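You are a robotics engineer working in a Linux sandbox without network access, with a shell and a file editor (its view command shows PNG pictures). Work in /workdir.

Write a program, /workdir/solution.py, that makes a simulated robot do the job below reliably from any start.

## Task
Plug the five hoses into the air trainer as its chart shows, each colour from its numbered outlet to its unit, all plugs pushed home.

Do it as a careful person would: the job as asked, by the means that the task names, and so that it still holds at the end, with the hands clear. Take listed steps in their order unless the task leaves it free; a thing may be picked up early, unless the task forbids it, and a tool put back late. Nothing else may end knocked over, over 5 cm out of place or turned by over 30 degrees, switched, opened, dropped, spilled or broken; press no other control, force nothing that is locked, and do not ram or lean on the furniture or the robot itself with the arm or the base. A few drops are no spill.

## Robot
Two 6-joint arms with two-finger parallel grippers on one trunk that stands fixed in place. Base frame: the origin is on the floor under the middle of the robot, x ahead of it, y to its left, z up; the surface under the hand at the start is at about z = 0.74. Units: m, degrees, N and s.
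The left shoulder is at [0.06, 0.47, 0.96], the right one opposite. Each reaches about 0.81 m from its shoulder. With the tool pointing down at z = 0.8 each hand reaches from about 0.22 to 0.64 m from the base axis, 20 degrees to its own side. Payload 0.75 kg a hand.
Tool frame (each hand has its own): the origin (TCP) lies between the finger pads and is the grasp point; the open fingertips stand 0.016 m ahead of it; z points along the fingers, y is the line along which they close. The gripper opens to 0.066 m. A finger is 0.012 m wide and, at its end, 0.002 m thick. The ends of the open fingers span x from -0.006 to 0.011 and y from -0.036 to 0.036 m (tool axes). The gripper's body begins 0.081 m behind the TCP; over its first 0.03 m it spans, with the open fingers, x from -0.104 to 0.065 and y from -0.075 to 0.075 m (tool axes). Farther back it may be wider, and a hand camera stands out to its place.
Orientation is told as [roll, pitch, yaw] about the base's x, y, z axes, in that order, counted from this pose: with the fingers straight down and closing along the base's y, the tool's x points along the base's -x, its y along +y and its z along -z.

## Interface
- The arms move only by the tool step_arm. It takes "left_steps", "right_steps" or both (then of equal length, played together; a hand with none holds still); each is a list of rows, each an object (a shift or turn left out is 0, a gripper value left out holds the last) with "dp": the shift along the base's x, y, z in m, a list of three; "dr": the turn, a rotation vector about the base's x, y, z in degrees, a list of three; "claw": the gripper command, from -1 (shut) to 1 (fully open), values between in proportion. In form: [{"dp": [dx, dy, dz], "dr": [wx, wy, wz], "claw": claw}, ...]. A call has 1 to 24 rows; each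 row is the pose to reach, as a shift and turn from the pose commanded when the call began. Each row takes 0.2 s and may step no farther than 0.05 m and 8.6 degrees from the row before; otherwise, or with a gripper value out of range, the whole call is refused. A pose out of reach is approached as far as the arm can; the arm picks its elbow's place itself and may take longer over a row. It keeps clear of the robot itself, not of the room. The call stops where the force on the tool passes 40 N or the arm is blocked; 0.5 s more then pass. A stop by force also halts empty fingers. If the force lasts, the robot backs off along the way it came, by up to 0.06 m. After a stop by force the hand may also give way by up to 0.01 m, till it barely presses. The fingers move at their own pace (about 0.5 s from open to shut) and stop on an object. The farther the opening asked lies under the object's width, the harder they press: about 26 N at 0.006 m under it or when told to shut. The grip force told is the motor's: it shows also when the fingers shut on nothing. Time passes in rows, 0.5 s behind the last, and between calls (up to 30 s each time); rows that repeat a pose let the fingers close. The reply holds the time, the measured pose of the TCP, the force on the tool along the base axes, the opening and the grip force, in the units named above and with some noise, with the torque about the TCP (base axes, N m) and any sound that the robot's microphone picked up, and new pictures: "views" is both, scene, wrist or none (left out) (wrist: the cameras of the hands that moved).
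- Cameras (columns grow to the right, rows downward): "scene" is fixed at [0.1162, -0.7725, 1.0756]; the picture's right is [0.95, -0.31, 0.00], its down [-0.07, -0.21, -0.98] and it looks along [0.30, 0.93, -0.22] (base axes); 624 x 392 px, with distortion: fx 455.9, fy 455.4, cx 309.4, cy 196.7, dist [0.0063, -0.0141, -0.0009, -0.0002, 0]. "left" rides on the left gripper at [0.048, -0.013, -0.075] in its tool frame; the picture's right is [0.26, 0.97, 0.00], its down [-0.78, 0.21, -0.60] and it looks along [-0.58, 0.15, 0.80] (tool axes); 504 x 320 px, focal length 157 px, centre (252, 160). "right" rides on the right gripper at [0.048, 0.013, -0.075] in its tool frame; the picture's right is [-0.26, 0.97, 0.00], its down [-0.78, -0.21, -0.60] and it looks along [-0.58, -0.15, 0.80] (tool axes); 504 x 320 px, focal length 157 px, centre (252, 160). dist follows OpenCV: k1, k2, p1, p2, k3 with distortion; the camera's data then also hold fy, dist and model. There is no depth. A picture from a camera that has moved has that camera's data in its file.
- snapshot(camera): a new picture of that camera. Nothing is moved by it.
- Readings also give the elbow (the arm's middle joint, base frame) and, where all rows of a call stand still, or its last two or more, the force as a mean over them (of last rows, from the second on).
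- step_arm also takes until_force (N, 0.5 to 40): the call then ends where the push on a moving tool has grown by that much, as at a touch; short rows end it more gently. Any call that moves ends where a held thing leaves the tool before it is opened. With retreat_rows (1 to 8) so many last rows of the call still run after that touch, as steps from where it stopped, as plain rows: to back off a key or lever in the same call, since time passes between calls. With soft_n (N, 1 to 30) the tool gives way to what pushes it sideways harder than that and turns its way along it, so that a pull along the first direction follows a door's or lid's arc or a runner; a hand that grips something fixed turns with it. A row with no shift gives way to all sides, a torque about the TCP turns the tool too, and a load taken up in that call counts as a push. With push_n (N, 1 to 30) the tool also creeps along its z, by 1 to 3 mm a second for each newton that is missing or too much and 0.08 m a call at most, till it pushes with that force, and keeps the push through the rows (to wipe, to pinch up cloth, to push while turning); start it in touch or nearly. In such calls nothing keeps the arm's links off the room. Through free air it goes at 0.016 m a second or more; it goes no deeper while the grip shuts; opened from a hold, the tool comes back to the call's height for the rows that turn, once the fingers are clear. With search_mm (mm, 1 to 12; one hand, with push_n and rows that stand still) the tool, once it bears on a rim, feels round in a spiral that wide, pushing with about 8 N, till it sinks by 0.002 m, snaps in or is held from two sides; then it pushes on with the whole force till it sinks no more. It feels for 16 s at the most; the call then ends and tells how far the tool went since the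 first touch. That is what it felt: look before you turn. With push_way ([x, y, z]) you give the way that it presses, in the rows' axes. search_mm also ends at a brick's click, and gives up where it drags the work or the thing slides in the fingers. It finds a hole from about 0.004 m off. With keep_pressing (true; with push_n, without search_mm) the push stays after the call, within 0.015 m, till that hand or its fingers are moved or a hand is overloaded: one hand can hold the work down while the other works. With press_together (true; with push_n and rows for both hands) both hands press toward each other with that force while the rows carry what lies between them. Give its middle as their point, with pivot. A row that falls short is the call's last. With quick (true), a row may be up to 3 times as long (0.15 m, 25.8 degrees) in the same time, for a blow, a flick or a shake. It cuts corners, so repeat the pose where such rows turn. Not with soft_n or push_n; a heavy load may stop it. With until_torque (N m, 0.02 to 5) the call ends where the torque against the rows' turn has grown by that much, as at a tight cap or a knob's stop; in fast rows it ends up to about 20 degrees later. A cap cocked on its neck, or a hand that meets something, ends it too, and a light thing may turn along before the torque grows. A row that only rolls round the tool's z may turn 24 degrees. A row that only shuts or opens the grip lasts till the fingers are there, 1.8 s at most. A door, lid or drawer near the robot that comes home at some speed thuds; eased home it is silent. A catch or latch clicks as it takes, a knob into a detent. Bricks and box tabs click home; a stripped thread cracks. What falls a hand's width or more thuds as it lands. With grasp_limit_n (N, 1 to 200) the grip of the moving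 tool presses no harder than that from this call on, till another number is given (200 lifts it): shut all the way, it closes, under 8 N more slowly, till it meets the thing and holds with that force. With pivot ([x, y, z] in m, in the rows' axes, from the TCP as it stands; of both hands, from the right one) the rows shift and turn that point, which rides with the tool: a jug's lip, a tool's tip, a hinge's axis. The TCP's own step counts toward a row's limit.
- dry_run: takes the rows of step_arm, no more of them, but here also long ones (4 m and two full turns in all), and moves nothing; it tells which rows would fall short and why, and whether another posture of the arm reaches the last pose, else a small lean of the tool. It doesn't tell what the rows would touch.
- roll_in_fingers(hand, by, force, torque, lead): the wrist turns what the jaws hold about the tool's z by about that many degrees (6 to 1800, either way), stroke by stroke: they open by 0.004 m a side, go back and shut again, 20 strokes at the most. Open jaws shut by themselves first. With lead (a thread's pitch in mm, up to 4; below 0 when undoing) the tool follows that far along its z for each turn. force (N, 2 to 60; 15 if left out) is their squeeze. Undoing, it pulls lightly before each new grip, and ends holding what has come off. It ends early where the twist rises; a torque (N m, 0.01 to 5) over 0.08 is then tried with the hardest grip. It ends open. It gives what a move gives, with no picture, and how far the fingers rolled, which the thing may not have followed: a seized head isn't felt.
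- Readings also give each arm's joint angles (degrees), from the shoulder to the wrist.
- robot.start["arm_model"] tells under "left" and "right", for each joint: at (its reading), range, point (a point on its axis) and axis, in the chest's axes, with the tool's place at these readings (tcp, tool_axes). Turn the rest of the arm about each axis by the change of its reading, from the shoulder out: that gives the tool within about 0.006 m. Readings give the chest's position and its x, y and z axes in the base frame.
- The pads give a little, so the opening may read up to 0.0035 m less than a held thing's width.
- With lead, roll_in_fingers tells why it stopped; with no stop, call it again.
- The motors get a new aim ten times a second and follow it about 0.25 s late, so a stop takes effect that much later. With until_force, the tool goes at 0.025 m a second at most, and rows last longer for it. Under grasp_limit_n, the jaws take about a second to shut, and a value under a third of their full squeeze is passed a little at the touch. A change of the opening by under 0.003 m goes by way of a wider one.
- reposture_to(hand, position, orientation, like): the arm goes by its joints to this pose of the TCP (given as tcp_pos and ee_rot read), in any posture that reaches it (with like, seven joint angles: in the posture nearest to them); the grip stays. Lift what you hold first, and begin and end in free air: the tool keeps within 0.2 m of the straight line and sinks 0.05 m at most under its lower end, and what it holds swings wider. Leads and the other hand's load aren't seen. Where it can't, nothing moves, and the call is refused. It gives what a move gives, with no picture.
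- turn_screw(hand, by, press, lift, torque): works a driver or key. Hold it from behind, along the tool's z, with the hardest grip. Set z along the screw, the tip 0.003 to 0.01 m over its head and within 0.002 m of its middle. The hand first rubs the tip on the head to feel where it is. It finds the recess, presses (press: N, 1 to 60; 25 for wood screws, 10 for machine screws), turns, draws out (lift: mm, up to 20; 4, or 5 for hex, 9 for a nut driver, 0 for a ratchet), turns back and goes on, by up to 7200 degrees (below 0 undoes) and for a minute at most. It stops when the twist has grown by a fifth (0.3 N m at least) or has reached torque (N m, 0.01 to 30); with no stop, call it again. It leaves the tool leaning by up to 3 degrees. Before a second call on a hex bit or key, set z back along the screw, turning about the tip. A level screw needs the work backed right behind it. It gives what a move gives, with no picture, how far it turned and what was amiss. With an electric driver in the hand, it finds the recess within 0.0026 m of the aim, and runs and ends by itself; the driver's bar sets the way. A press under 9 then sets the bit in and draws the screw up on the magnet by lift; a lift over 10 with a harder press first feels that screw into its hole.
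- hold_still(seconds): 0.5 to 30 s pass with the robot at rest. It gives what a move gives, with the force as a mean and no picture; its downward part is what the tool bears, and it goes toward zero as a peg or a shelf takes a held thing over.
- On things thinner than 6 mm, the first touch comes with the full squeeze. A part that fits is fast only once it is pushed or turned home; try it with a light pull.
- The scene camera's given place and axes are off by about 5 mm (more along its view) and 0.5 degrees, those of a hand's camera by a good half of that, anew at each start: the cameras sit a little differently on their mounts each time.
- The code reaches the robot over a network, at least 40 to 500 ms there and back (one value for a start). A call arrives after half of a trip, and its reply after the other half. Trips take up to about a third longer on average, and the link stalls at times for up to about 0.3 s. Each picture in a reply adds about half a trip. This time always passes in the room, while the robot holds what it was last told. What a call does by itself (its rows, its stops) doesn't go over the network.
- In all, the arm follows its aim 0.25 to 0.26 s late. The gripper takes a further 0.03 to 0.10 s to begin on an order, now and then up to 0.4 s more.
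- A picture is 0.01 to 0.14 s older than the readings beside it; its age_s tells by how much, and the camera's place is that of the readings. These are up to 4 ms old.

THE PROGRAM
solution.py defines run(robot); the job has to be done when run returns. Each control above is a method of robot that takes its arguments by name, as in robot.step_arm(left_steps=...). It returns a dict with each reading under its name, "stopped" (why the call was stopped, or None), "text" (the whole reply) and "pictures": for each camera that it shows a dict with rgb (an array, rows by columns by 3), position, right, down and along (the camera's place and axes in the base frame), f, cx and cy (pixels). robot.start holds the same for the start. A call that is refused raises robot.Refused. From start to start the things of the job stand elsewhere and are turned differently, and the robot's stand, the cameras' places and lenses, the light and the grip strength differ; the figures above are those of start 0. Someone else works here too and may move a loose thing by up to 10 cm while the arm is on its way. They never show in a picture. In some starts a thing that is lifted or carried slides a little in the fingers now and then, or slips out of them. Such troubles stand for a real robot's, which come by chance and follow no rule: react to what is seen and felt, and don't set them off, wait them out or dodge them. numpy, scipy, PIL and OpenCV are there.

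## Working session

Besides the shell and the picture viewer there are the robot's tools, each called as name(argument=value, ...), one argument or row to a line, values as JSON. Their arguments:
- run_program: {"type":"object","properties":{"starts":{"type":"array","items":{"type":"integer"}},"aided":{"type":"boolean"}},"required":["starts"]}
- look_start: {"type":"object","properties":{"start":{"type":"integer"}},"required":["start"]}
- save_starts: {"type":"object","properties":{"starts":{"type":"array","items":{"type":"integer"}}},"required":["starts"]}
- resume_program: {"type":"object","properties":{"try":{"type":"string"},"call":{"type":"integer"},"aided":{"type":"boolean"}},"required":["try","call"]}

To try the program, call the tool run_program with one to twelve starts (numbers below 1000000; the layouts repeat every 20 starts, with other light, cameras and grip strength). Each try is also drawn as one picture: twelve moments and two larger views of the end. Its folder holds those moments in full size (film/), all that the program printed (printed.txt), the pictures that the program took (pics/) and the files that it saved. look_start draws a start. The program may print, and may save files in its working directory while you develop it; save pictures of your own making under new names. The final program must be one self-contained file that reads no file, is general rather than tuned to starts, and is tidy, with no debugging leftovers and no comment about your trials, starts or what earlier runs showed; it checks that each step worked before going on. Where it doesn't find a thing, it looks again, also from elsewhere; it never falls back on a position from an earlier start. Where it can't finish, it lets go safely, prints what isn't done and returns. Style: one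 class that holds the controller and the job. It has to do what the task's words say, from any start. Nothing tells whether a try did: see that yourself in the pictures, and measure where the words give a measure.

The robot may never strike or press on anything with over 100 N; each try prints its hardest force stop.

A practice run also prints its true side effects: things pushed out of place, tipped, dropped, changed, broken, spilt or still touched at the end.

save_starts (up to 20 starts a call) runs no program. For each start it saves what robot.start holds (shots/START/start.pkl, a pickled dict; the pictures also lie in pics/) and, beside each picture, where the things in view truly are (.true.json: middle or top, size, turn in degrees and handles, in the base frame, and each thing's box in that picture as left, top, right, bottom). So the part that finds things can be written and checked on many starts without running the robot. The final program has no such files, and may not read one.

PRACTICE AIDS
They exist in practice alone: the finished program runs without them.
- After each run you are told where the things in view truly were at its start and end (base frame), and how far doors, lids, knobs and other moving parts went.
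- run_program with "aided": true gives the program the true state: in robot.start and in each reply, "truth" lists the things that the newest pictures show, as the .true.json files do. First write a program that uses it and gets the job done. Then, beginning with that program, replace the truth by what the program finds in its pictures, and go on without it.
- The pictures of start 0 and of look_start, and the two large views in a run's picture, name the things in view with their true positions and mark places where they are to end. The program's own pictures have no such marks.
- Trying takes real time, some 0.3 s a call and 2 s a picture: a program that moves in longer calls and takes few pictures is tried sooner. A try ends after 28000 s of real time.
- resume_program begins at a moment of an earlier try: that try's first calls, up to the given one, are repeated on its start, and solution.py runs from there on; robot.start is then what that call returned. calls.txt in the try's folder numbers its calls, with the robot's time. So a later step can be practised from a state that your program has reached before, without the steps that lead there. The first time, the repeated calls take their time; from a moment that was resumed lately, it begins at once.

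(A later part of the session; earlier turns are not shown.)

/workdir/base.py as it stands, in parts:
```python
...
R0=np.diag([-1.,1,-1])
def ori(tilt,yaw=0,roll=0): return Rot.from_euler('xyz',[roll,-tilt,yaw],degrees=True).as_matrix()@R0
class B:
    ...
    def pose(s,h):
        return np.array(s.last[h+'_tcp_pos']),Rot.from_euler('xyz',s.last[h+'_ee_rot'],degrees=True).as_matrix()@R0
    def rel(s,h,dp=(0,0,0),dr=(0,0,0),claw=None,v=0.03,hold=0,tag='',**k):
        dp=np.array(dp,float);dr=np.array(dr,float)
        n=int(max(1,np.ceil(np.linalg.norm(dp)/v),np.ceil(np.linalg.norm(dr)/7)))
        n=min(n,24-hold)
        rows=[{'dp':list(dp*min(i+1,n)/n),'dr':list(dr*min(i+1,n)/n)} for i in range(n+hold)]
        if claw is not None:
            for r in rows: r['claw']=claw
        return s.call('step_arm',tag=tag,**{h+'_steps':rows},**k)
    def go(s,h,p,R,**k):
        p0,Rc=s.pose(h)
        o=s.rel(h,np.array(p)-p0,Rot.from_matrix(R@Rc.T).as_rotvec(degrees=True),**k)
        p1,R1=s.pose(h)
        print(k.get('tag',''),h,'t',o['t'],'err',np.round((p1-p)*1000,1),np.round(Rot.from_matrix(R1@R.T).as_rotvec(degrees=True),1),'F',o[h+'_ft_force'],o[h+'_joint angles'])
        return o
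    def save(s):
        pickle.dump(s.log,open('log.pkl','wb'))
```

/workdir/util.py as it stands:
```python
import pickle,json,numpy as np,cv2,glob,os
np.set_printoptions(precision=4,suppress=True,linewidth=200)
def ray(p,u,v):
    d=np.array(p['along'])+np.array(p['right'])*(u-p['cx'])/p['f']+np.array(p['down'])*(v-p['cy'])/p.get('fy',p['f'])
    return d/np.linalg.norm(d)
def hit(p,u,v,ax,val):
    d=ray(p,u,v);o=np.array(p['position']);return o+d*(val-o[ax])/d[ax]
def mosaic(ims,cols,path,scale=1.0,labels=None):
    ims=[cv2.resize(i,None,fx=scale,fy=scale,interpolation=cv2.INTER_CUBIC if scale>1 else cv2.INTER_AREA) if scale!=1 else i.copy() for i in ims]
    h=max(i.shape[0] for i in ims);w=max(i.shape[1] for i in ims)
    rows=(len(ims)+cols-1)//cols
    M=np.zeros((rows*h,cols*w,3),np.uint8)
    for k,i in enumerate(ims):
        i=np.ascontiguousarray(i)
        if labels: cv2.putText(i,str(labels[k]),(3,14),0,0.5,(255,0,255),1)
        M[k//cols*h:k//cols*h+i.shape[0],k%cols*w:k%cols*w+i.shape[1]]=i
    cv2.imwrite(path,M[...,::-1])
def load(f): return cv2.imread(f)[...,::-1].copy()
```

run_program(
  starts=[0],
  aided=true,
)

```text
start 0: the program ran to its end; ended at 37 s after 17 calls; force stops 0; side effects: none; picture: runs/003_start0/film.png
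truly, at the start (base frame, m): green trainer hose middle [0.365, 0.045, 0.744]; green hose plug middle [0.411, 0.148, 0.747], turned -59.0 degrees; green hose plug middle [0.438, 0.102, 0.747], turned -59.0 degrees; yellow trainer hose middle [0.297, -0.129, 0.744]; yellow hose plug middle [0.373, -0.046, 0.747], turned -78.0 degrees; yellow hose plug middle [0.385, -0.098, 0.747], turned -78.0 degrees; red trainer hose middle [0.33, 0.221, 0.744]; red hose plug middle [0.398, 0.311, 0.747], turned -72.0 degrees; red hose plug middle [0.414, 0.26, 0.747], turned -72.0 degrees; blue trainer hose middle [0.347, -0.023, 0.746]; blue hose plug middle [0.444, 0.02, 0.747], turned -77.0 degrees; blue hose plug middle [0.456, -0.034, 0.747], turned -78.0 degrees; black trainer hose middle [0.343, -0.271, 0.744]; black hose plug middle [0.444, -0.22, 0.747], turned -98.0 degrees; black hose plug middle [0.436, -0.273, 0.747], turned -98.0 degrees; caddy end piece middle [0.435, 0.413, 0.83], turned -90.0 degrees
truly, at the end (base frame, m): green trainer hose middle [0.365, 0.045, 0.744]; green hose plug middle [0.411, 0.148, 0.747], turned -59.0 degrees; green hose plug middle [0.438, 0.102, 0.747], turned -59.0 degrees; yellow trainer hose middle [0.297, -0.129, 0.744]; yellow hose plug middle [0.373, -0.046, 0.747], turned -78.0 degrees; yellow hose plug middle [0.385, -0.098, 0.747], turned -78.0 degrees; red trainer hose middle [0.33, 0.221, 0.744]; red hose plug middle [0.398, 0.311, 0.747], turned -72.0 degrees; red hose plug middle [0.414, 0.26, 0.747], turned -72.0 degrees; blue trainer hose middle [0.347, -0.023, 0.746]; blue hose plug middle [0.444, 0.02, 0.747], turned -77.0 degrees; blue hose plug middle [0.456, -0.034, 0.747], turned -78.0 degrees; black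 trainer hose middle [0.343, -0.271, 0.744]; black hose plug middle [0.444, -0.22, 0.747], turned -98.0 degrees; black hose plug middle [0.436, -0.273, 0.747], turned -98.0 degrees; caddy end piece middle [0.435, 0.413, 0.83], turned -90.0 degrees
-26.8, 52.8, 72.4]
look right t 7.7 err [-3.6 -5.1 -3.9] [-0.4  0.3 -0.2] F [-2.7, -3.2, 1.3] [53.3, 44.0, 0.0, 77.6, -27.6, 46.8, 70.4]
look right t 9.2 err [ 1.   2.  -0.2] [0.2 0.  0.2] F [-1.8, -3.5, 0.3] [51.1, 49.1, 0.0, 69.8, -26.2, 47.6, 66.5]
look right t 11.0 err [  1.2  -0.4 -11.8] [-0.7  0.7  0.4] F [2.4, 4.5, -3.2] [60.5, 38.9, 0.0, 89.1, -59.8, 44.8, 101.6]
look right t 13.3 err [-0.7  2.5  6.7] [ 0.1 -0.4 -0.5] F [2.0, 2.2, -2.3] [42.3, 22.2, 0.0, 114.0, -46.0, 28.4, 81.0]
look right t 16.1 err [  0.5 -15.4   5.4] [ 0.6 -0.4  0.1] F [-3.1, -8.1, 1.8] [62.3, 69.2, 0.0, 23.2, -27.5, 73.7, 66.9]
look right t 18.1 err [  0.7  -0.6 -15. ] [-1.3  0.5  0.1] F [2.2, 5.9, -1.5] [68.2, 40.6, 0.0, 76.0, -57.0, 57.9, 97.3]
look right t 20.8 err [-0.4  3.  11.4] [ 0.7 -0.  -1.3] F [2.7, 2.3, -1.6] [40.3, 18.4, 0.0, 98.4, 0.6, 62.8, 41.3]
t: 20.8
left_tcp_pos: [0.3285, 0.2991, 1.0015]
left_ee_rot: [-0.1, -19.8, 0.0]
left_ft_force: [0.0, -1.4, -0.2]
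left_mean force: [1.23, -1.22, -0.05]
left_ft_torque: [-0.01, 0.04, 0.01]
left_width: 0.066
left_grip_force: 0.1
left_joint angles: [40.3, -16.2, 0.0, 120.7, -14.4, 61.0, 45.7]
left_elbow: [0.0399, 0.4871, 1.2649]
right_tcp_pos: [0.3796, -0.197, 0.8914]
right_ee_rot: [0.7, 0.0, -1.3]
right_ft_force: [2.7, 2.3, -1.6]
right_mean force: [2.96, 2.89, -1.24]
right_ft_torque: [0.04, -0.1, 0.04]
right_width: 0.066
right_grip_force: 0.1
right_joint angles: [40.3, 18.4, 0.0, 98.4, 0.6, 62.8, 41.3]
right_elbow: [0.1751, -0.372, 1.2259]
right joints allow a turn about the tool's z of: [130.0, -210.0]
chest position: [0.0001, 0.0001, 0.96]
chest axes: [[1.0, 0.0, 0.0], [0.0, 1.0, 0.0], [0.0, 0.0, 1.0]]
 right t 22.8 err [1.9 2.4 5.7] [ 0.3 -0.2  0. ] F [2.6, 1.7, 0.7] [40.2, -16.0, 0.0, 119.9, -14.5, 61.1, 45.6]
look left t 25.6 err [-0.7  2.8 -2.5] [-0.1  0.  -0.3] F [-1.7, 4.0, -0.7] [60.6, 26.5, 0.0, 77.7, -23.9, 64.8, 68.4]
look left t 27.5 err [ 0.4  2.3 -0.7] [ 0.5 -0.   0.1] F [-2.0, 4.2, 0.1] [61.4, 43.6, 0.0, 65.0, -25.2, 61.6, 71.5]
look left t 29.1 err [-6.6  4.6 10.6] [-0.5 -0.7 -0.3] F [-2.9, 3.6, 1.2] [60.4, 70.0, 0.0, 23.1, -22.8, 74.3, 64.0]
look left t 31.9 err [-1.1  2.3 -8.5] [0.6 1.1 0.2] F [3.3, -3.5, -2.0] [46.7, 28.7, 0.0, 105.3, -41.4, 32.9, 79.5]
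look left t 34.0 err [ 0.7  0.8 -3.3] [ 0.5 -0.  -0.6] F [0.9, -1.5, -2.1] [63.0, 24.2, 0.0, 103.7, -66.7, 47.9, 108.0]
look left t 36.8 err [-0.1 -1.  12.7] [-0.3 -1.   1.5] F [-2.3, 1.8, -0.7] [40.5, 17.7, 0.0, 99.1, -0.4, 62.3, 42.1]
29.524904251098633
```

```bash
cd /workdir; ls runs runs/*
```

```text
runs:
002_start1
003_start0

runs/002_start1:
pics

runs/003_start0:
calls.txt
film
film.png
log.pkl
pics
printed.txt
solution.py
```

```bash
cd /workdir; ls runs/003_start0/pics | head; head -5 runs/003_start0/calls.txt; python3 -c "
from util import *
L=pickle.load(open('runs/003_start0/log.pkl','rb'))
ims=[];lab=[]
for i,(t,k,o) in enumerate(L):
    print(i,t,list(o['pictures']))
    if t=='look':
        h='left' if 'left_steps' in k else 'right'
        ims.append(o['pictures'][h]['rgb']);lab.append(i)
mosaic(ims[:6],2,'tmp/a.png',1.5,lab[:6]);mosaic(ims[6:],3,'tmp/b.png',1,lab[6:])
mosaic([L[i][2]['pictures']['scene']['rgb'] for i in (4,5,6,7)],2,'tmp/c.png',1.2)
"
```

```text
000_left.json
000_left.png
000_right.json
000_right.png
000_scene.json
000_scene.png
002_right.json
002_right.png
002_scene.json
002_scene.png
1 1.8 s step_arm
2 4.0 s step_arm
3 6.0 s step_arm
4 7.7 s step_arm
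5 9.2 s step_arm
0 start ['scene', 'right', 'left']
1 step_arm []
2 look ['scene', 'right']
3 look ['scene', 'right']
4 look ['scene', 'right']
5 look ['scene', 'right']
6 look ['scene', 'right']
7 look ['scene', 'right']
8 look ['scene', 'right']
9 look ['scene', 'right']
10 look ['scene', 'right']
11 step_arm []
12 look ['scene', 'left']
13 look ['scene', 'left']
14 look ['scene', 'left']
15 look ['scene', 'left']
16 look ['scene', 'left']
17 look ['scene', 'left']
```

View /workdir/tmp/a.png

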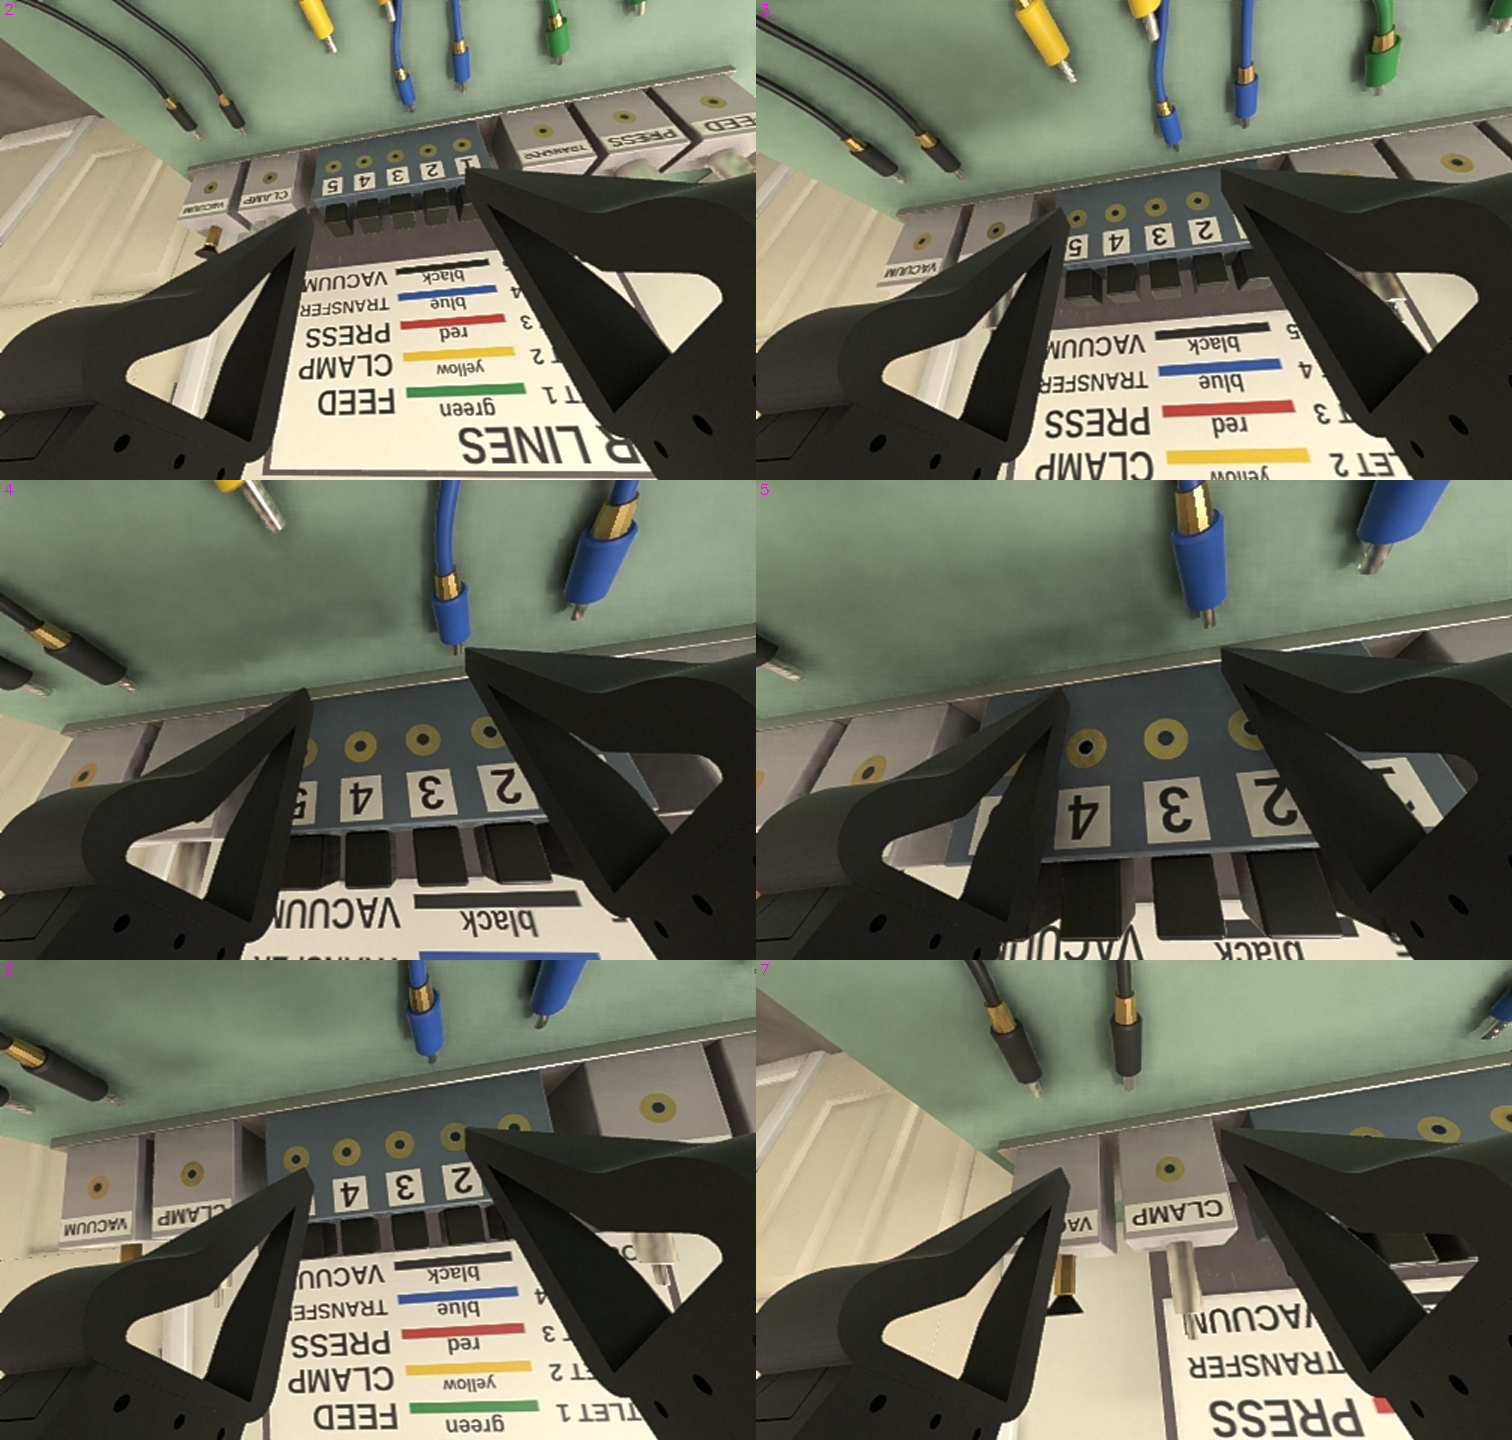

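View /workdir/tmp/c.png

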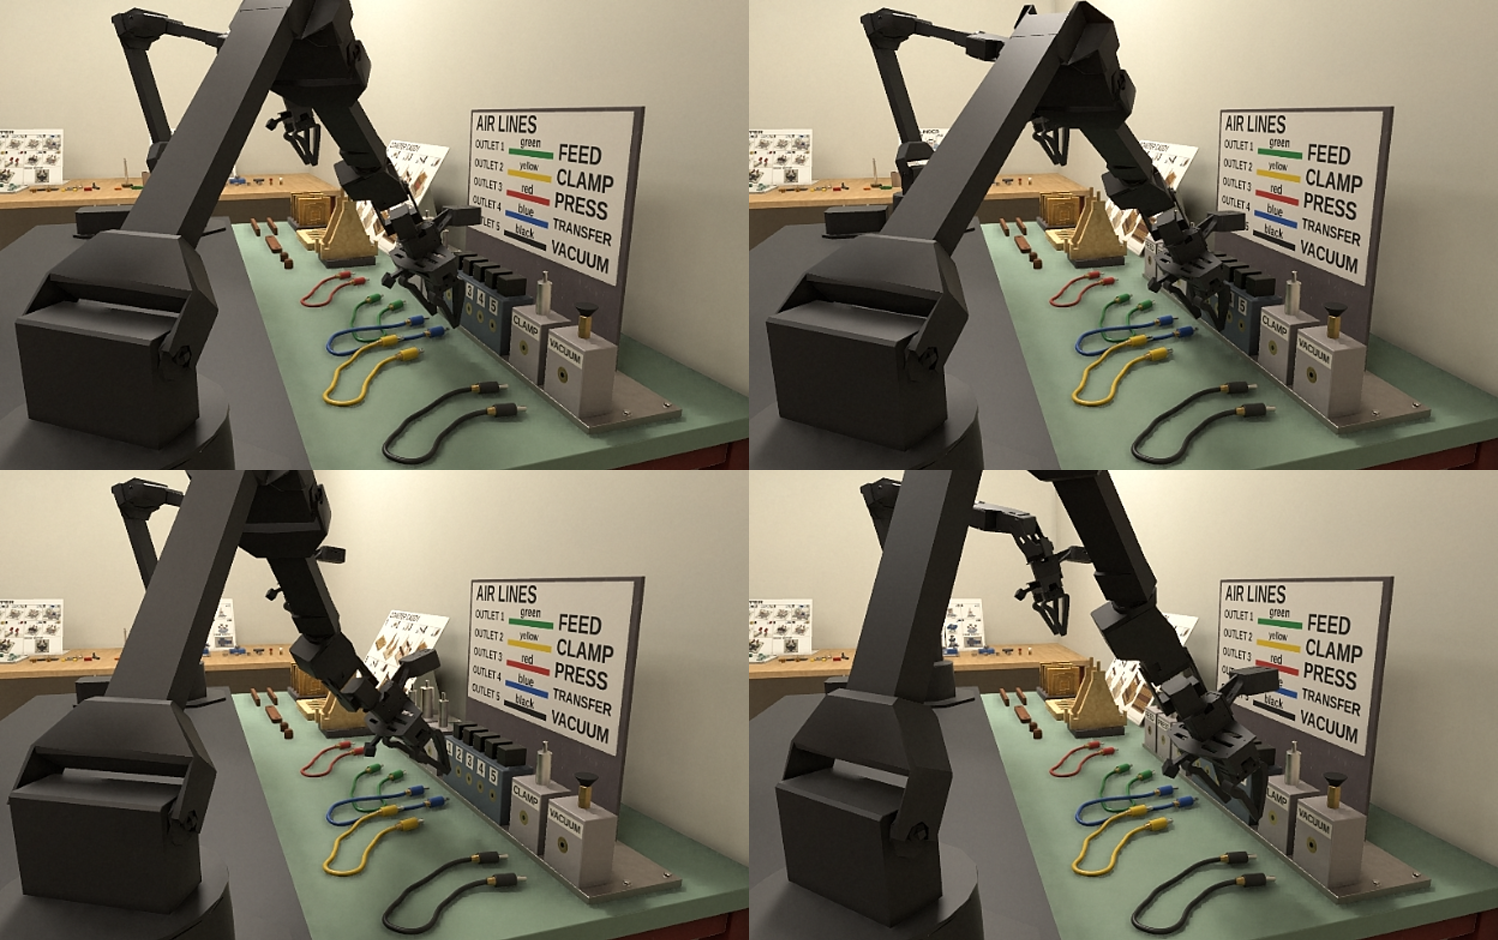

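```bash
cd /workdir; cat > sfm.py <<'E'
from util import *
from scipy.spatial.transform import Rotation as Rot
from scipy.optimize import least_squares
from scipy.sparse import lil_matrix
L=pickle.load(open('runs/003_start0/log.pkl','rb'))
P=[]
for i,(t,k,o) in enumerate(L):
    if t=='look':
        h='left' if 'left_steps' in k else 'right'
        P.append(o['pictures'][h])
def cam(p): return np.array([p['right'],p['down'],p['along']]).T,np.array(p['position'])
def proj(R,t,X):
    c=(X-t)@R; return c[...,:2]/c[...,2:]*157.4+[251.5,159.5],c[...,2]
ys=np.arange(0.32,-0.34,-0.0007);zs=np.arange(1.1,0.74,-0.0007)
Y,Z=np.meshgrid(ys,zs);X=np.stack([np.where(Z>0.85,0.58,0.503),Y,Z],-1)
sift=cv2.SIFT_create(contrastThreshold=0.02)
F=[]
for p in P:
    uv,d=proj(*cam(p),X);uv[d<0.01]=-5
    im=cv2.remap(p['rgb'],uv[...,0].astype('f4'),uv[...,1].astype('f4'),cv2.INTER_CUBIC)
    k,d=sift.detectAndCompute(cv2.cvtColor(im,cv2.COLOR_RGB2GRAY),None)
    ok=np.array([a.size<14 for a in k]);q=np.array([a.pt for a in k],'f4')[ok]-0.25;d=d[ok]
    px=cv2.remap(uv.astype('f4'),q[None,:,0],q[None,:,1],cv2.INTER_LINEAR)[0]
    F.append((q,d,px))
par={}
def find(a):
    while par.setdefault(a,a)!=a:a=par[a]
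    return a
split=(1.1-0.85)/0.0007
for i in range(len(P)):
    for j in range(i):
        m=cv2.BFMatcher().knnMatch(F[i][1],F[j][1],k=2)
        m=[(a.queryIdx,a.trainIdx) for a,b in m if a.distance<0.8*b.distance and np.linalg.norm(F[i][0][a.queryIdx]-F[j][0][a.trainIdx])<40]
        for lo in (0,1):
            mm=[(a,b) for a,b in m if (F[i][0][a][1]>split+20 if lo else F[i][0][a][1]<split-20)]
            if len(mm)<10: continue
            H,inl=cv2.findHomography(F[i][0][[a for a,b in mm]],F[j][0][[b for a,b in mm]],cv2.RANSAC,1.2)
            if inl is None or inl.sum()<9: continue
            for (a,b),o in zip(mm,inl.ravel()):
                if o: par[find((i,a))]=find((j,b))
T={}
for a in list(par):T.setdefault(find(a),[]).append(a)
T=[t for t in T.values() if len(set(a[0] for a in t))==len(t)]
ci=np.array([a[0] for t in T for a in t]);pi=np.array([n for n,t in enumerate(T) for a in t]);ob=np.array([F[a[0]][2][a[1]] for t in T for a in t])
q=np.array([F[t[0][0]][0][t[0][1]] for t in T]);yz=np.c_[0.32-q[:,0]*0.0007,1.1-q[:,1]*0.0007];up=yz[:,1]>0.85
print(len(T),np.bincount(ci),up.sum())
n=len(P);R0=np.array([cam(p)[0] for p in P]);t0=np.array([cam(p)[1] for p in P])
def un(x):
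    c=x[:6*n].reshape(n,6);return Rot.from_rotvec(c[:,:3]).as_matrix()@R0,t0+c[:,3:],c
def res(x):
    R,t,c=un(x);Xp=np.c_[x[6*n]+up*x[6*n+1],x[6*n+2:].reshape(-1,2)]
    cc=np.einsum('ni,nij->nj',Xp[pi]-t[ci],R[ci])
    return np.r_[(cc[:,:2]/cc[:,2:]*157.4+[251.5,159.5]-ob).ravel(),(c*[3,3,3,40,40,40]).ravel()]
x=np.r_[np.zeros(6*n),0.503,0.077,yz.ravel()]
for it in range(25):
    r=res(x);J=np.zeros((len(r),len(x)))
    for k in range(6*n+2):
        y=x.copy();y[k]+=1e-6;J[:,k]=(res(y)-r)/1e-6
    for a in (0,1):
        y=x.copy();y[6*n+2+a::2]+=1e-6;d=(res(y)-r)/1e-6
        J[np.arange(2*len(pi)),6*n+2+a+2*np.repeat(pi,2)]=d[:2*len(pi)]
    s=max(0.4,10*0.6**it);w=1/(1+(r/s)**2);w[2*len(pi):]=1
    x-=np.linalg.solve(J.T@(J*w[:,None])+1e-6*np.eye(len(x)),J.T@(w*r))
R,t,c=un(x);print(np.median(abs(r)),x[6*n:6*n+2]);print(np.c_[np.degrees(c[:,:3]),c[:,3:]*1000].round(1))
pickle.dump((P,R,t,x[6*n:6*n+2],np.bincount(ci)),open('tmp/sfm.pkl','wb'))
E
python3 sfm.py
```

```text
1430 [613 479 165  74 616 167 206 722 120 378 269 216  98 353  82] 980
0.057774990879124744 [0.4957 0.1144]
[[ -2.8  -0.9   3.2   4.5  -2.7  -4.7]
 [ -2.7  -0.9   3.5   3.8  -2.7  -2.7]
 [ -2.7  -0.6   3.7   2.8  -1.9  -1. ]
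 [ -2.7  -0.6   3.6   1.8  -1.7  -0.3]
 [ -3.4  -1.    2.9   4.6  -1.    0.3]
 [ -2.9  -0.6   3.7   2.7   1.8  -2.3]
 [ -4.3  -0.2   2.9   0.9  -8.1 -10.7]
 [ -3.5  -1.3   2.4   5.4  -2.8  -0.4]
 [ -1.3  -0.3   4.3   1.6   0.2  -5.5]
 [ -1.3   2.4   0.7  -5.2   1.7   1.7]
 [ -1.3   2.4   1.   -3.7   5.    3.6]
 [ -1.7   2.3   0.2  -3.4   6.8   6.7]
 [ -1.5   1.7   2.2  -6.1   2.3   7.1]
 [ -0.3   2.8   1.9  -5.4   5.7  -0.3]
 [ -2.4   1.3   1.8  -4.2  -2.7   8.6]]
```

```bash
cd /workdir; cat > ortho.py <<'E'
from util import *
P,R,t,(xf,dx),cnt=pickle.load(open('tmp/sfm.pkl','rb'))
def proj(R,t,X):
    c=(X-t)@R; return c[...,:2]/c[...,2:]*157.4+[251.5,159.5],c[...,2]
fm={}
for h,idx in (('r',range(9)),('l',range(9,15))):
    m=np.max([P[i]['rgb'].max(2) for i in idx],0)<75
    m=cv2.dilate(m.astype('u1'),np.ones((9,9)))
    for i in idx: fm[i]=m
def ortho(X,pw=6):
    acc=0;W=0
    for i,p in enumerate(P):
        uv,d=proj(R[i],t[i],X);uv[d<0.01]=-5;u,v=uv[...,0].astype('f4'),uv[...,1].astype('f4')
        im=cv2.remap(p['rgb'],u,v,cv2.INTER_CUBIC).astype('f4')
        ok=cv2.remap(1-fm[i],u,v,cv2.INTER_NEAREST)*(u>2)*(u<501)*(v>2)*(v<317)
        a=np.linalg.norm(np.gradient(uv,axis=0),axis=-1);b=np.linalg.norm(np.gradient(uv,axis=1),axis=-1)
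        w=ok*np.minimum(np.minimum(a,b),1)**pw
        acc=acc+im*w[...,None];W=W+w
    return (acc/(W[...,None]+1e-30)).clip(0,255).astype('u1')
if __name__=='__main__':
    Y,Z=np.meshgrid(np.arange(0.30,-0.36,-0.00025),np.arange(0.85,0.73,-0.00025))
    im=ortho(np.stack([Y*0+xf,Y,Z],-1));cv2.imwrite('tmp/front.png',im[...,::-1])
    cv2.imwrite('tmp/a.png',np.vstack([im[:,:1320],im[:,1320:2640]])[...,::-1])
    Y,Z=np.meshgrid(np.arange(0.22,-0.26,-0.0005),np.arange(1.1,0.82,-0.0005))
    im=ortho(np.stack([Y*0+xf+dx,Y,Z],-1));cv2.imwrite('tmp/chart.png',im[...,::-1])
E
python3 ortho.py
```

```text
(no output)
```

View /workdir/tmp/a.png

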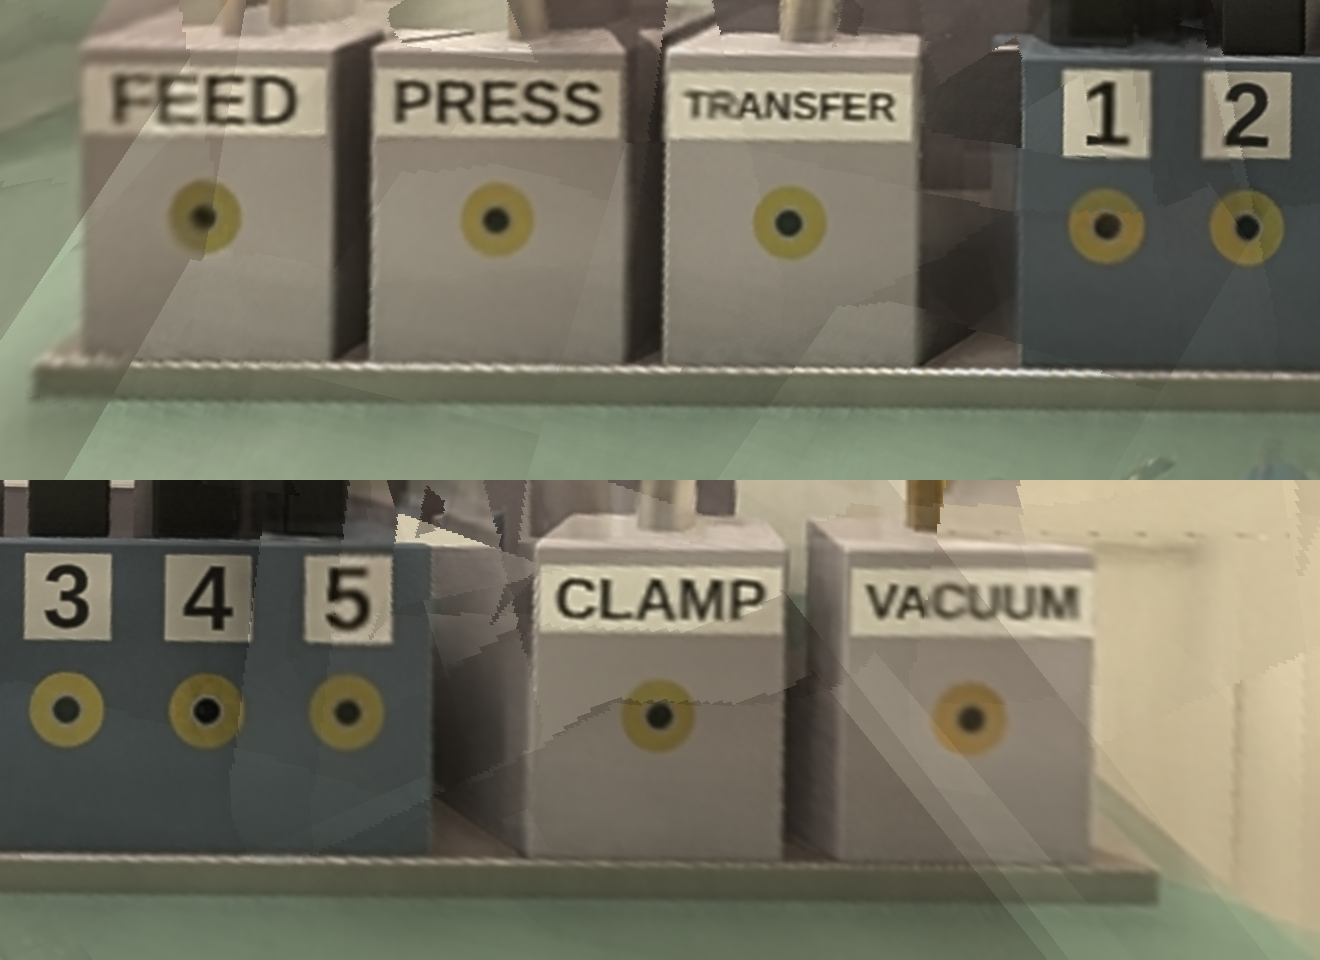

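View /workdir/tmp/chart.png

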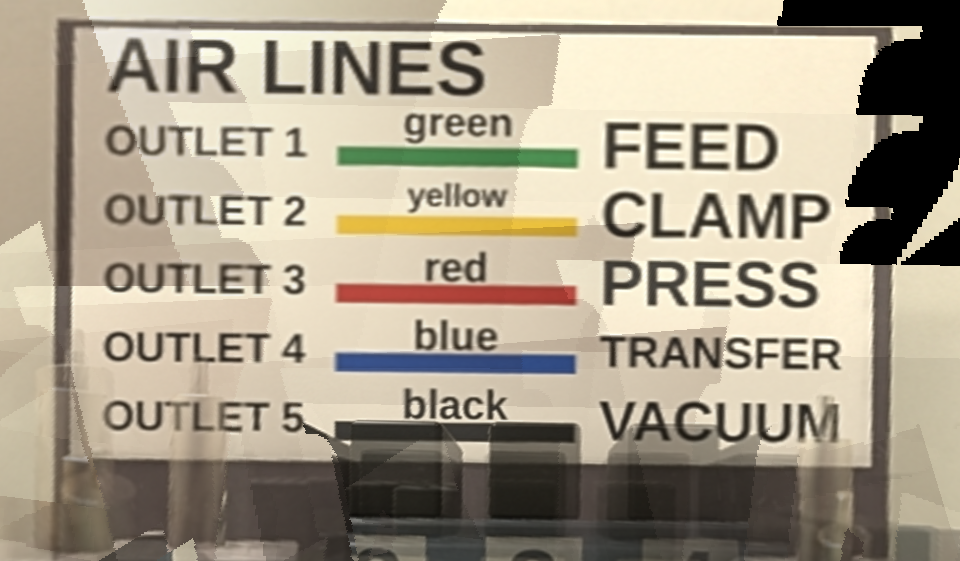

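```bash
cd /workdir; cat base.py > solution.py; cat >> solution.py <<'E'
def run(robot):
    b=B(robot)
    h='right'
    E=Rot.from_rotvec([-2.3,-0.6,3.6],degrees=True).as_matrix()
    def plugs(o,c='black'): print([(t['centre'],t['yaw'],t['tilt']) for t in o.get('truth',[]) if t['name']==c+' hose plug'])
    def fine(p,R,n=3,**k):
        for i in range(n): b.go(h,p,E.T@R,**(k if i==n-1 else {}))
    try:
        b.go('left',[0.33,0.30,1.0],ori(20))
        b.go(h,[0.43,-0.22,0.85],E.T@ori(25,-8),claw=0.1,views='wrist',tag='look')
        fine([0.437,-0.22,0.79],ori(25,-8),views='wrist',tag='look')
        o=b.rel(h,[0,0,-0.04],v=0.004,until_force=5,views='both',tag='look');print(o['text'])
        b.rel(h,[0,0,0.002])
        o=b.rel(h,claw=-1,hold=3,views='both',tag='look');print(o['text']);plugs(o)
        o=b.rel(h,[0,0,0.05],views='both',tag='look');plugs(o)
        fine([0.44,-0.13,0.795],ori(25,0),views='both',tag='look');plugs(b.last)
        for ax in (1,2,0):
            for sg in (1,-1,1):
                out=[]
                for i in range(10):
                    p0=b.pose(h)[0];b.rel(h,np.eye(3)[ax]*sg*0.0015);out.append(np.round((b.pose(h)[0]-p0)*1000,1).tolist())
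                print(ax,sg,out,b.last[h+'_ft_force'])
        fine([0.46,-0.13,0.795],ori(25,0),views='both',tag='look');plugs(b.last)
    finally: b.save()
E
```

```text
(no output)
```

run_program(
  starts=[0],
  aided=true,
)

```text
start 0: the program ran to its end; ended at 94 s after 105 calls; force stops 0; side effects: black hose a is still touched; picture: runs/004_start0/film.png
truly, at the start (base frame, m): green trainer hose middle [0.365, 0.045, 0.744]; green hose plug middle [0.411, 0.148, 0.747], turned -59.0 degrees; green hose plug middle [0.438, 0.102, 0.747], turned -59.0 degrees; yellow trainer hose middle [0.297, -0.129, 0.744]; yellow hose plug middle [0.373, -0.046, 0.747], turned -78.0 degrees; yellow hose plug middle [0.385, -0.098, 0.747], turned -78.0 degrees; red trainer hose middle [0.33, 0.221, 0.744]; red hose plug middle [0.398, 0.311, 0.747], turned -72.0 degrees; red hose plug middle [0.414, 0.26, 0.747], turned -72.0 degrees; blue trainer hose middle [0.347, -0.023, 0.746]; blue hose plug middle [0.444, 0.02, 0.747], turned -77.0 degrees; blue hose plug middle [0.456, -0.034, 0.747], turned -78.0 degrees; black trainer hose middle [0.343, -0.271, 0.744]; black hose plug middle [0.444, -0.22, 0.747], turned -98.0 degrees; black hose plug middle [0.436, -0.273, 0.747], turned -98.0 degrees; caddy end piece middle [0.435, 0.413, 0.83], turned -90.0 degrees
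truly, at the end (base frame, m): green trainer hose middle [0.365, 0.045, 0.744]; green hose plug middle [0.411, 0.148, 0.747], turned -59.0 degrees; green hose plug middle [0.438, 0.102, 0.747], turned -59.0 degrees; yellow trainer hose middle [0.297, -0.129, 0.744]; yellow hose plug middle [0.373, -0.046, 0.747], turned -78.0 degrees; yellow hose plug middle [0.385, -0.098, 0.747], turned -78.0 degrees; red trainer hose middle [0.33, 0.221, 0.744]; red hose plug middle [0.398, 0.311, 0.747], turned -72.0 degrees; red hose plug middle [0.414, 0.26, 0.747], turned -72.0 degrees; blue trainer hose middle [0.347, -0.023, 0.746]; blue hose plug middle [0.444, 0.02, 0.747], turned -77.0 degrees; blue hose plug middle [0.456, -0.034, 0.747], turned -78.0 degrees; black trainer hose middle [0.358, -0.194, 0.754]; black hose plug middle [0.464, -0.132, 0.782], turned -90.0 degrees; black hose plug middle [0.445, -0.254, 0.748], turned -131.0 degrees; caddy end piece middle [0.435, 0.413, 0.83], turned -90.0 degrees
 -2.5, 1.0] [48.5, 35.1, 0.0, 95.2, -30.6, 36.5, 75.5]
look right t 16.6 err [0.  1.  0.3] [ 0.1 -0.1  0.2] F [-1.8, -2.7, 1.0] [48.7, 35.2, 0.0, 95.1, -30.6, 36.5, 75.3]
[([0.445, -0.131, 0.783], -89.0, 91), ([0.446, -0.267, 0.748], -128.0, 90)]
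1 1 [[0.5, 1.7, 0.4], [0.3, 0.7, -0.4], [-0.7, 2.0, 0.0], [0.5, 1.6, 0.2], [-0.2, 1.6, -0.1], [0.1, 0.4, 0.6], [0.1, 2.3, 0.3], [0.1, 1.9, -0.4], [0.2, 0.7, -0.2], [-0.8, 2.1, -0.6]] [-1.6, -3.2, 0.1]
1 -1 [[0.0, 0.0, 0.0], [0.0, 0.0, 0.0], [-0.2, -0.5, -1.0], [-0.8, -1.5, -1.6], [0.2, -2.1, -0.8], [-0.5, -2.4, -2.0], [-0.3, -1.6, -1.3], [-0.7, -0.9, -0.7], [0.2, -2.9, -2.1], [0.2, -0.4, -0.1]] [2.9, 3.9, -1.5]
1 1 [[-0.4, -0.9, -0.5], [0.0, 0.0, 0.2], [0.8, 0.8, 1.5], [0.0, 1.2, 1.3], [0.2, 1.8, 1.2], [1.3, 2.0, 2.0], [0.2, 1.5, 1.4], [-0.3, 2.6, 1.3], [0.5, 1.3, 1.3], [0.2, 2.1, -0.2]] [-2.4, -3.7, 0.2]
2 1 [[-0.1, -0.1, 0.0], [-0.5, -0.5, -0.2], [-0.4, -0.5, 0.0], [0.0, 0.0, 0.4], [-0.1, -0.1, 0.0], [-0.3, -0.4, 0.1], [0.0, 0.0, 0.2], [-0.5, -0.7, 0.2], [-0.5, -0.5, 0.0], [-0.2, 0.1, 0.1]] [0.1, 0.3, -2.3]
2 -1 [[0.1, 0.2, 0.3], [0.2, 0.1, 0.3], [0.3, 0.5, 0.3], [0.5, 0.8, 0.5], [0.4, 0.4, 0.0], [0.3, 0.4, 0.2], [0.3, 0.5, 0.3], [0.8, 0.9, 0.3], [0.3, 0.4, 0.0], [-0.3, -0.2, -1.1]] [-1.3, -0.9, 1.2]
2 1 [[0.0, 0.0, 0.0], [0.0, 0.0, -0.1], [-0.3, -0.4, 0.0], [0.0, -0.1, 0.2], [-0.7, -0.7, -0.7], [0.0, 0.0, 0.1], [-0.7, -0.7, -0.1], [-0.2, -0.3, 0.1], [-0.3, -0.2, 0.3], [-0.1, 0.0, 0.5]] [1.0, 1.8, -1.9]
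0 1 [[0.0, -0.1, 0.4], [0.4, 0.9, 0.8], [1.7, 1.2, 1.9], [2.2, -0.1, 1.9], [1.6, -0.4, 0.9], [1.3, 0.0, 0.6], [1.9, 0.8, 1.8], [1.4, 0.1, 1.3], [1.6, 0.8, 1.2], [1.7, 0.8, 1.9]] [-2.2, -3.2, 0.5]
0 -1 [[0.1, 0.0, 0.0], [0.0, 0.0, -0.1], [-0.4, -0.9, -0.8], [-1.9, -1.0, -1.6], [-1.2, 0.6, -0.5], [-1.8, -0.6, -1.7], [-1.9, -0.4, -1.0], [-2.0, -0.8, -2.0], [-1.0, -0.1, -0.7], [-2.4, -0.3, -1.7]] [3.5, 3.3, -2.5]
0 1 [[-0.1, 0.0, 0.1], [0.1, 0.1, 0.2], [0.1, 0.1, 0.2], [2.4, 0.6, 1.6], [1.9, 0.9, 2.0], [2.1, 0.2, 1.4], [1.1, 0.0, 1.3], [1.6, 0.9, 1.1], [2.3, -0.2, 1.5], [1.1, 1.2, 0.7]] [-3.0, -3.3, -0.2]
 right t 91.7 err [4.1 0.8 4.2] [ 0.2 -0.3 -0.2] F [1.2, 0.3, 1.0] [46.6, 37.0, 0.0, 90.5, -28.7, 37.9, 71.5]
 right t 92.5 err [ 1.  -1.7 -0.8] [-0.1  0.   0. ] F [-0.6, -1.4, 1.0] [46.6, 37.2, 0.0, 91.3, -28.9, 37.4, 71.7]
look right t 93.4 err [-1.4  0.2 -0.9] [-0.1  0.1 -0.2] F [0.7, -0.5, 1.3] [47.0, 37.2, 0.0, 91.3, -28.9, 37.6, 72.2]
[([0.464, -0.132, 0.782], -90.0, 91), ([0.445, -0.254, 0.748], -131.0, 90)]
```

```bash
cd /workdir; d=$(ls -d runs/* | tail -1); grep -v "^left\|^chest" $d/printed.txt; python3 -c "
from util import *
L=pickle.load(open('$d/log.pkl','rb'))
ims=[];lab=[]
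for i,(t,k,o) in enumerate(L):
    if t=='look':
        h='left' if 'left_steps' in k else 'right'
        ims.append(o['pictures'][h]['rgb']);lab.append(i)
mosaic(ims[1:7],2,'tmp/a.png',1.5,lab[1:7])
"
```

```text
 left t 1.8 err [-0.5 -2.1  2. ] [-0.2  0.7  0.1] F [2.1, -1.9, 0.8] [40.1, -15.8, 0.0, 120.1, -13.8, 61.3, 45.3]
look right t 4.0 err [-2.1  0.2  5.9] [ 0.7 -0.1  0.2] F [-0.1, 0.6, 1.1] [42.0, 18.4, 0.0, 110.3, -29.1, 38.0, 75.0]
 right t 5.3 err [-1.8 -1.9 -2.7] [-0.5  0.   0.3] F [-0.8, 0.4, 1.1] [41.3, 28.3, 0.0, 110.6, -37.9, 30.1, 84.3]
 right t 6.1 err [-0.1  0.  -1.5] [-0.1  0.2  0. ] F [-1.6, -2.2, 0.6] [41.2, 28.4, 0.0, 110.0, -36.5, 30.4, 83.1]
look right t 6.9 err [ 1.2 -0.2 -0.8] [-0.1 -0.1 -0. ] F [-0.2, 0.2, 0.9] [41.2, 28.4, 0.0, 110.0, -37.2, 30.3, 83.9]
STOP look stopped in row 10 (right hand): the force on the tool changed by as much as was asked; the commanded pose now lies on the row's line, as far along as the tool got
t: 9.7
right_tcp_pos: [0.4388, -0.2199, 0.7589]
right_ee_rot: [2.7, -24.3, -13.0]
right_ft_force: [0.5, 1.1, 3.8]
right_ft_torque: [0.13, -0.07, 0.04]
right_width: 0.036
right_grip_force: 0.8
right_joint angles: [41.2, 32.9, 0.0, 109.9, -42.9, 26.6, 90.5]
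right_elbow: [0.22, -0.3301, 1.18]
right joints allow a turn about the tool's z of: [80.0, -260.0]
stopped in row 10 (right hand): the force on the tool changed by as much as was asked; the commanded pose now lies on the row's line, as far along as the tool got
t: 12.3
right_tcp_pos: [0.438, -0.22, 0.759]
right_ee_rot: [2.4, -24.1, -12.8]
right_ft_force: [0.1, 0.7, -0.3]
right_mean force: [1.32, 1.07, 0.61]
right_ft_torque: [0.08, -0.01, 0.04]
right_width: 0.0136
right_grip_force: 25.9
right_joint angles: [41.2, 32.8, 0.0, 109.9, -42.2, 27.0, 89.8]
right_elbow: [0.22, -0.3301, 1.18]
right joints allow a turn about the tool's z of: [80.0, -260.0]
[([0.443, -0.222, 0.748], -97.0, 91), ([0.436, -0.273, 0.747], -98.0, 90)]
[([0.44, -0.225, 0.79], -97.0, 90), ([0.435, -0.274, 0.748], -96.0, 90)]
 right t 15.0 err [ 1.6 -0.6  8.8] [ 0.8 -0.4 -0.1] F [-3.0, -2.8, 0.6] [48.4, 33.9, 0.0, 95.6, -30.2, 36.5, 75.0]
 right t 15.8 err [ 0.9 -1.1 -0.1] [ 0.1 -0.  -0.1] F [-1.8, -2.5, 1.0] [48.5, 35.1, 0.0, 95.2, -30.6, 36.5, 75.5]
look right t 16.6 err [0.  1.  0.3] [ 0.1 -0.1  0.2] F [-1.8, -2.7, 1.0] [48.7, 35.2, 0.0, 95.1, -30.6, 36.5, 75.3]
[([0.445, -0.131, 0.783], -89.0, 91), ([0.446, -0.267, 0.748], -128.0, 90)]
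1 1 [[0.5, 1.7, 0.4], [0.3, 0.7, -0.4], [-0.7, 2.0, 0.0], [0.5, 1.6, 0.2], [-0.2, 1.6, -0.1], [0.1, 0.4, 0.6], [0.1, 2.3, 0.3], [0.1, 1.9, -0.4], [0.2, 0.7, -0.2], [-0.8, 2.1, -0.6]] [-1.6, -3.2, 0.1]
1 -1 [[0.0, 0.0, 0.0], [0.0, 0.0, 0.0], [-0.2, -0.5, -1.0], [-0.8, -1.5, -1.6], [0.2, -2.1, -0.8], [-0.5, -2.4, -2.0], [-0.3, -1.6, -1.3], [-0.7, -0.9, -0.7], [0.2, -2.9, -2.1], [0.2, -0.4, -0.1]] [2.9, 3.9, -1.5]
1 1 [[-0.4, -0.9, -0.5], [0.0, 0.0, 0.2], [0.8, 0.8, 1.5], [0.0, 1.2, 1.3], [0.2, 1.8, 1.2], [1.3, 2.0, 2.0], [0.2, 1.5, 1.4], [-0.3, 2.6, 1.3], [0.5, 1.3, 1.3], [0.2, 2.1, -0.2]] [-2.4, -3.7, 0.2]
2 1 [[-0.1, -0.1, 0.0], [-0.5, -0.5, -0.2], [-0.4, -0.5, 0.0], [0.0, 0.0, 0.4], [-0.1, -0.1, 0.0], [-0.3, -0.4, 0.1], [0.0, 0.0, 0.2], [-0.5, -0.7, 0.2], [-0.5, -0.5, 0.0], [-0.2, 0.1, 0.1]] [0.1, 0.3, -2.3]
2 -1 [[0.1, 0.2, 0.3], [0.2, 0.1, 0.3], [0.3, 0.5, 0.3], [0.5, 0.8, 0.5], [0.4, 0.4, 0.0], [0.3, 0.4, 0.2], [0.3, 0.5, 0.3], [0.8, 0.9, 0.3], [0.3, 0.4, 0.0], [-0.3, -0.2, -1.1]] [-1.3, -0.9, 1.2]
2 1 [[0.0, 0.0, 0.0], [0.0, 0.0, -0.1], [-0.3, -0.4, 0.0], [0.0, -0.1, 0.2], [-0.7, -0.7, -0.7], [0.0, 0.0, 0.1], [-0.7, -0.7, -0.1], [-0.2, -0.3, 0.1], [-0.3, -0.2, 0.3], [-0.1, 0.0, 0.5]] [1.0, 1.8, -1.9]
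0 1 [[0.0, -0.1, 0.4], [0.4, 0.9, 0.8], [1.7, 1.2, 1.9], [2.2, -0.1, 1.9], [1.6, -0.4, 0.9], [1.3, 0.0, 0.6], [1.9, 0.8, 1.8], [1.4, 0.1, 1.3], [1.6, 0.8, 1.2], [1.7, 0.8, 1.9]] [-2.2, -3.2, 0.5]
0 -1 [[0.1, 0.0, 0.0], [0.0, 0.0, -0.1], [-0.4, -0.9, -0.8], [-1.9, -1.0, -1.6], [-1.2, 0.6, -0.5], [-1.8, -0.6, -1.7], [-1.9, -0.4, -1.0], [-2.0, -0.8, -2.0], [-1.0, -0.1, -0.7], [-2.4, -0.3, -1.7]] [3.5, 3.3, -2.5]
0 1 [[-0.1, 0.0, 0.1], [0.1, 0.1, 0.2], [0.1, 0.1, 0.2], [2.4, 0.6, 1.6], [1.9, 0.9, 2.0], [2.1, 0.2, 1.4], [1.1, 0.0, 1.3], [1.6, 0.9, 1.1], [2.3, -0.2, 1.5], [1.1, 1.2, 0.7]] [-3.0, -3.3, -0.2]
 right t 91.7 err [4.1 0.8 4.2] [ 0.2 -0.3 -0.2] F [1.2, 0.3, 1.0] [46.6, 37.0, 0.0, 90.5, -28.7, 37.9, 71.5]
 right t 92.5 err [ 1.  -1.7 -0.8] [-0.1  0.   0. ] F [-0.6, -1.4, 1.0] [46.6, 37.2, 0.0, 91.3, -28.9, 37.4, 71.7]
look right t 93.4 err [-1.4  0.2 -0.9] [-0.1  0.1 -0.2] F [0.7, -0.5, 1.3] [47.0, 37.2, 0.0, 91.3, -28.9, 37.6, 72.2]
[([0.464, -0.132, 0.782], -90.0, 91), ([0.445, -0.254, 0.748], -131.0, 90)]
```

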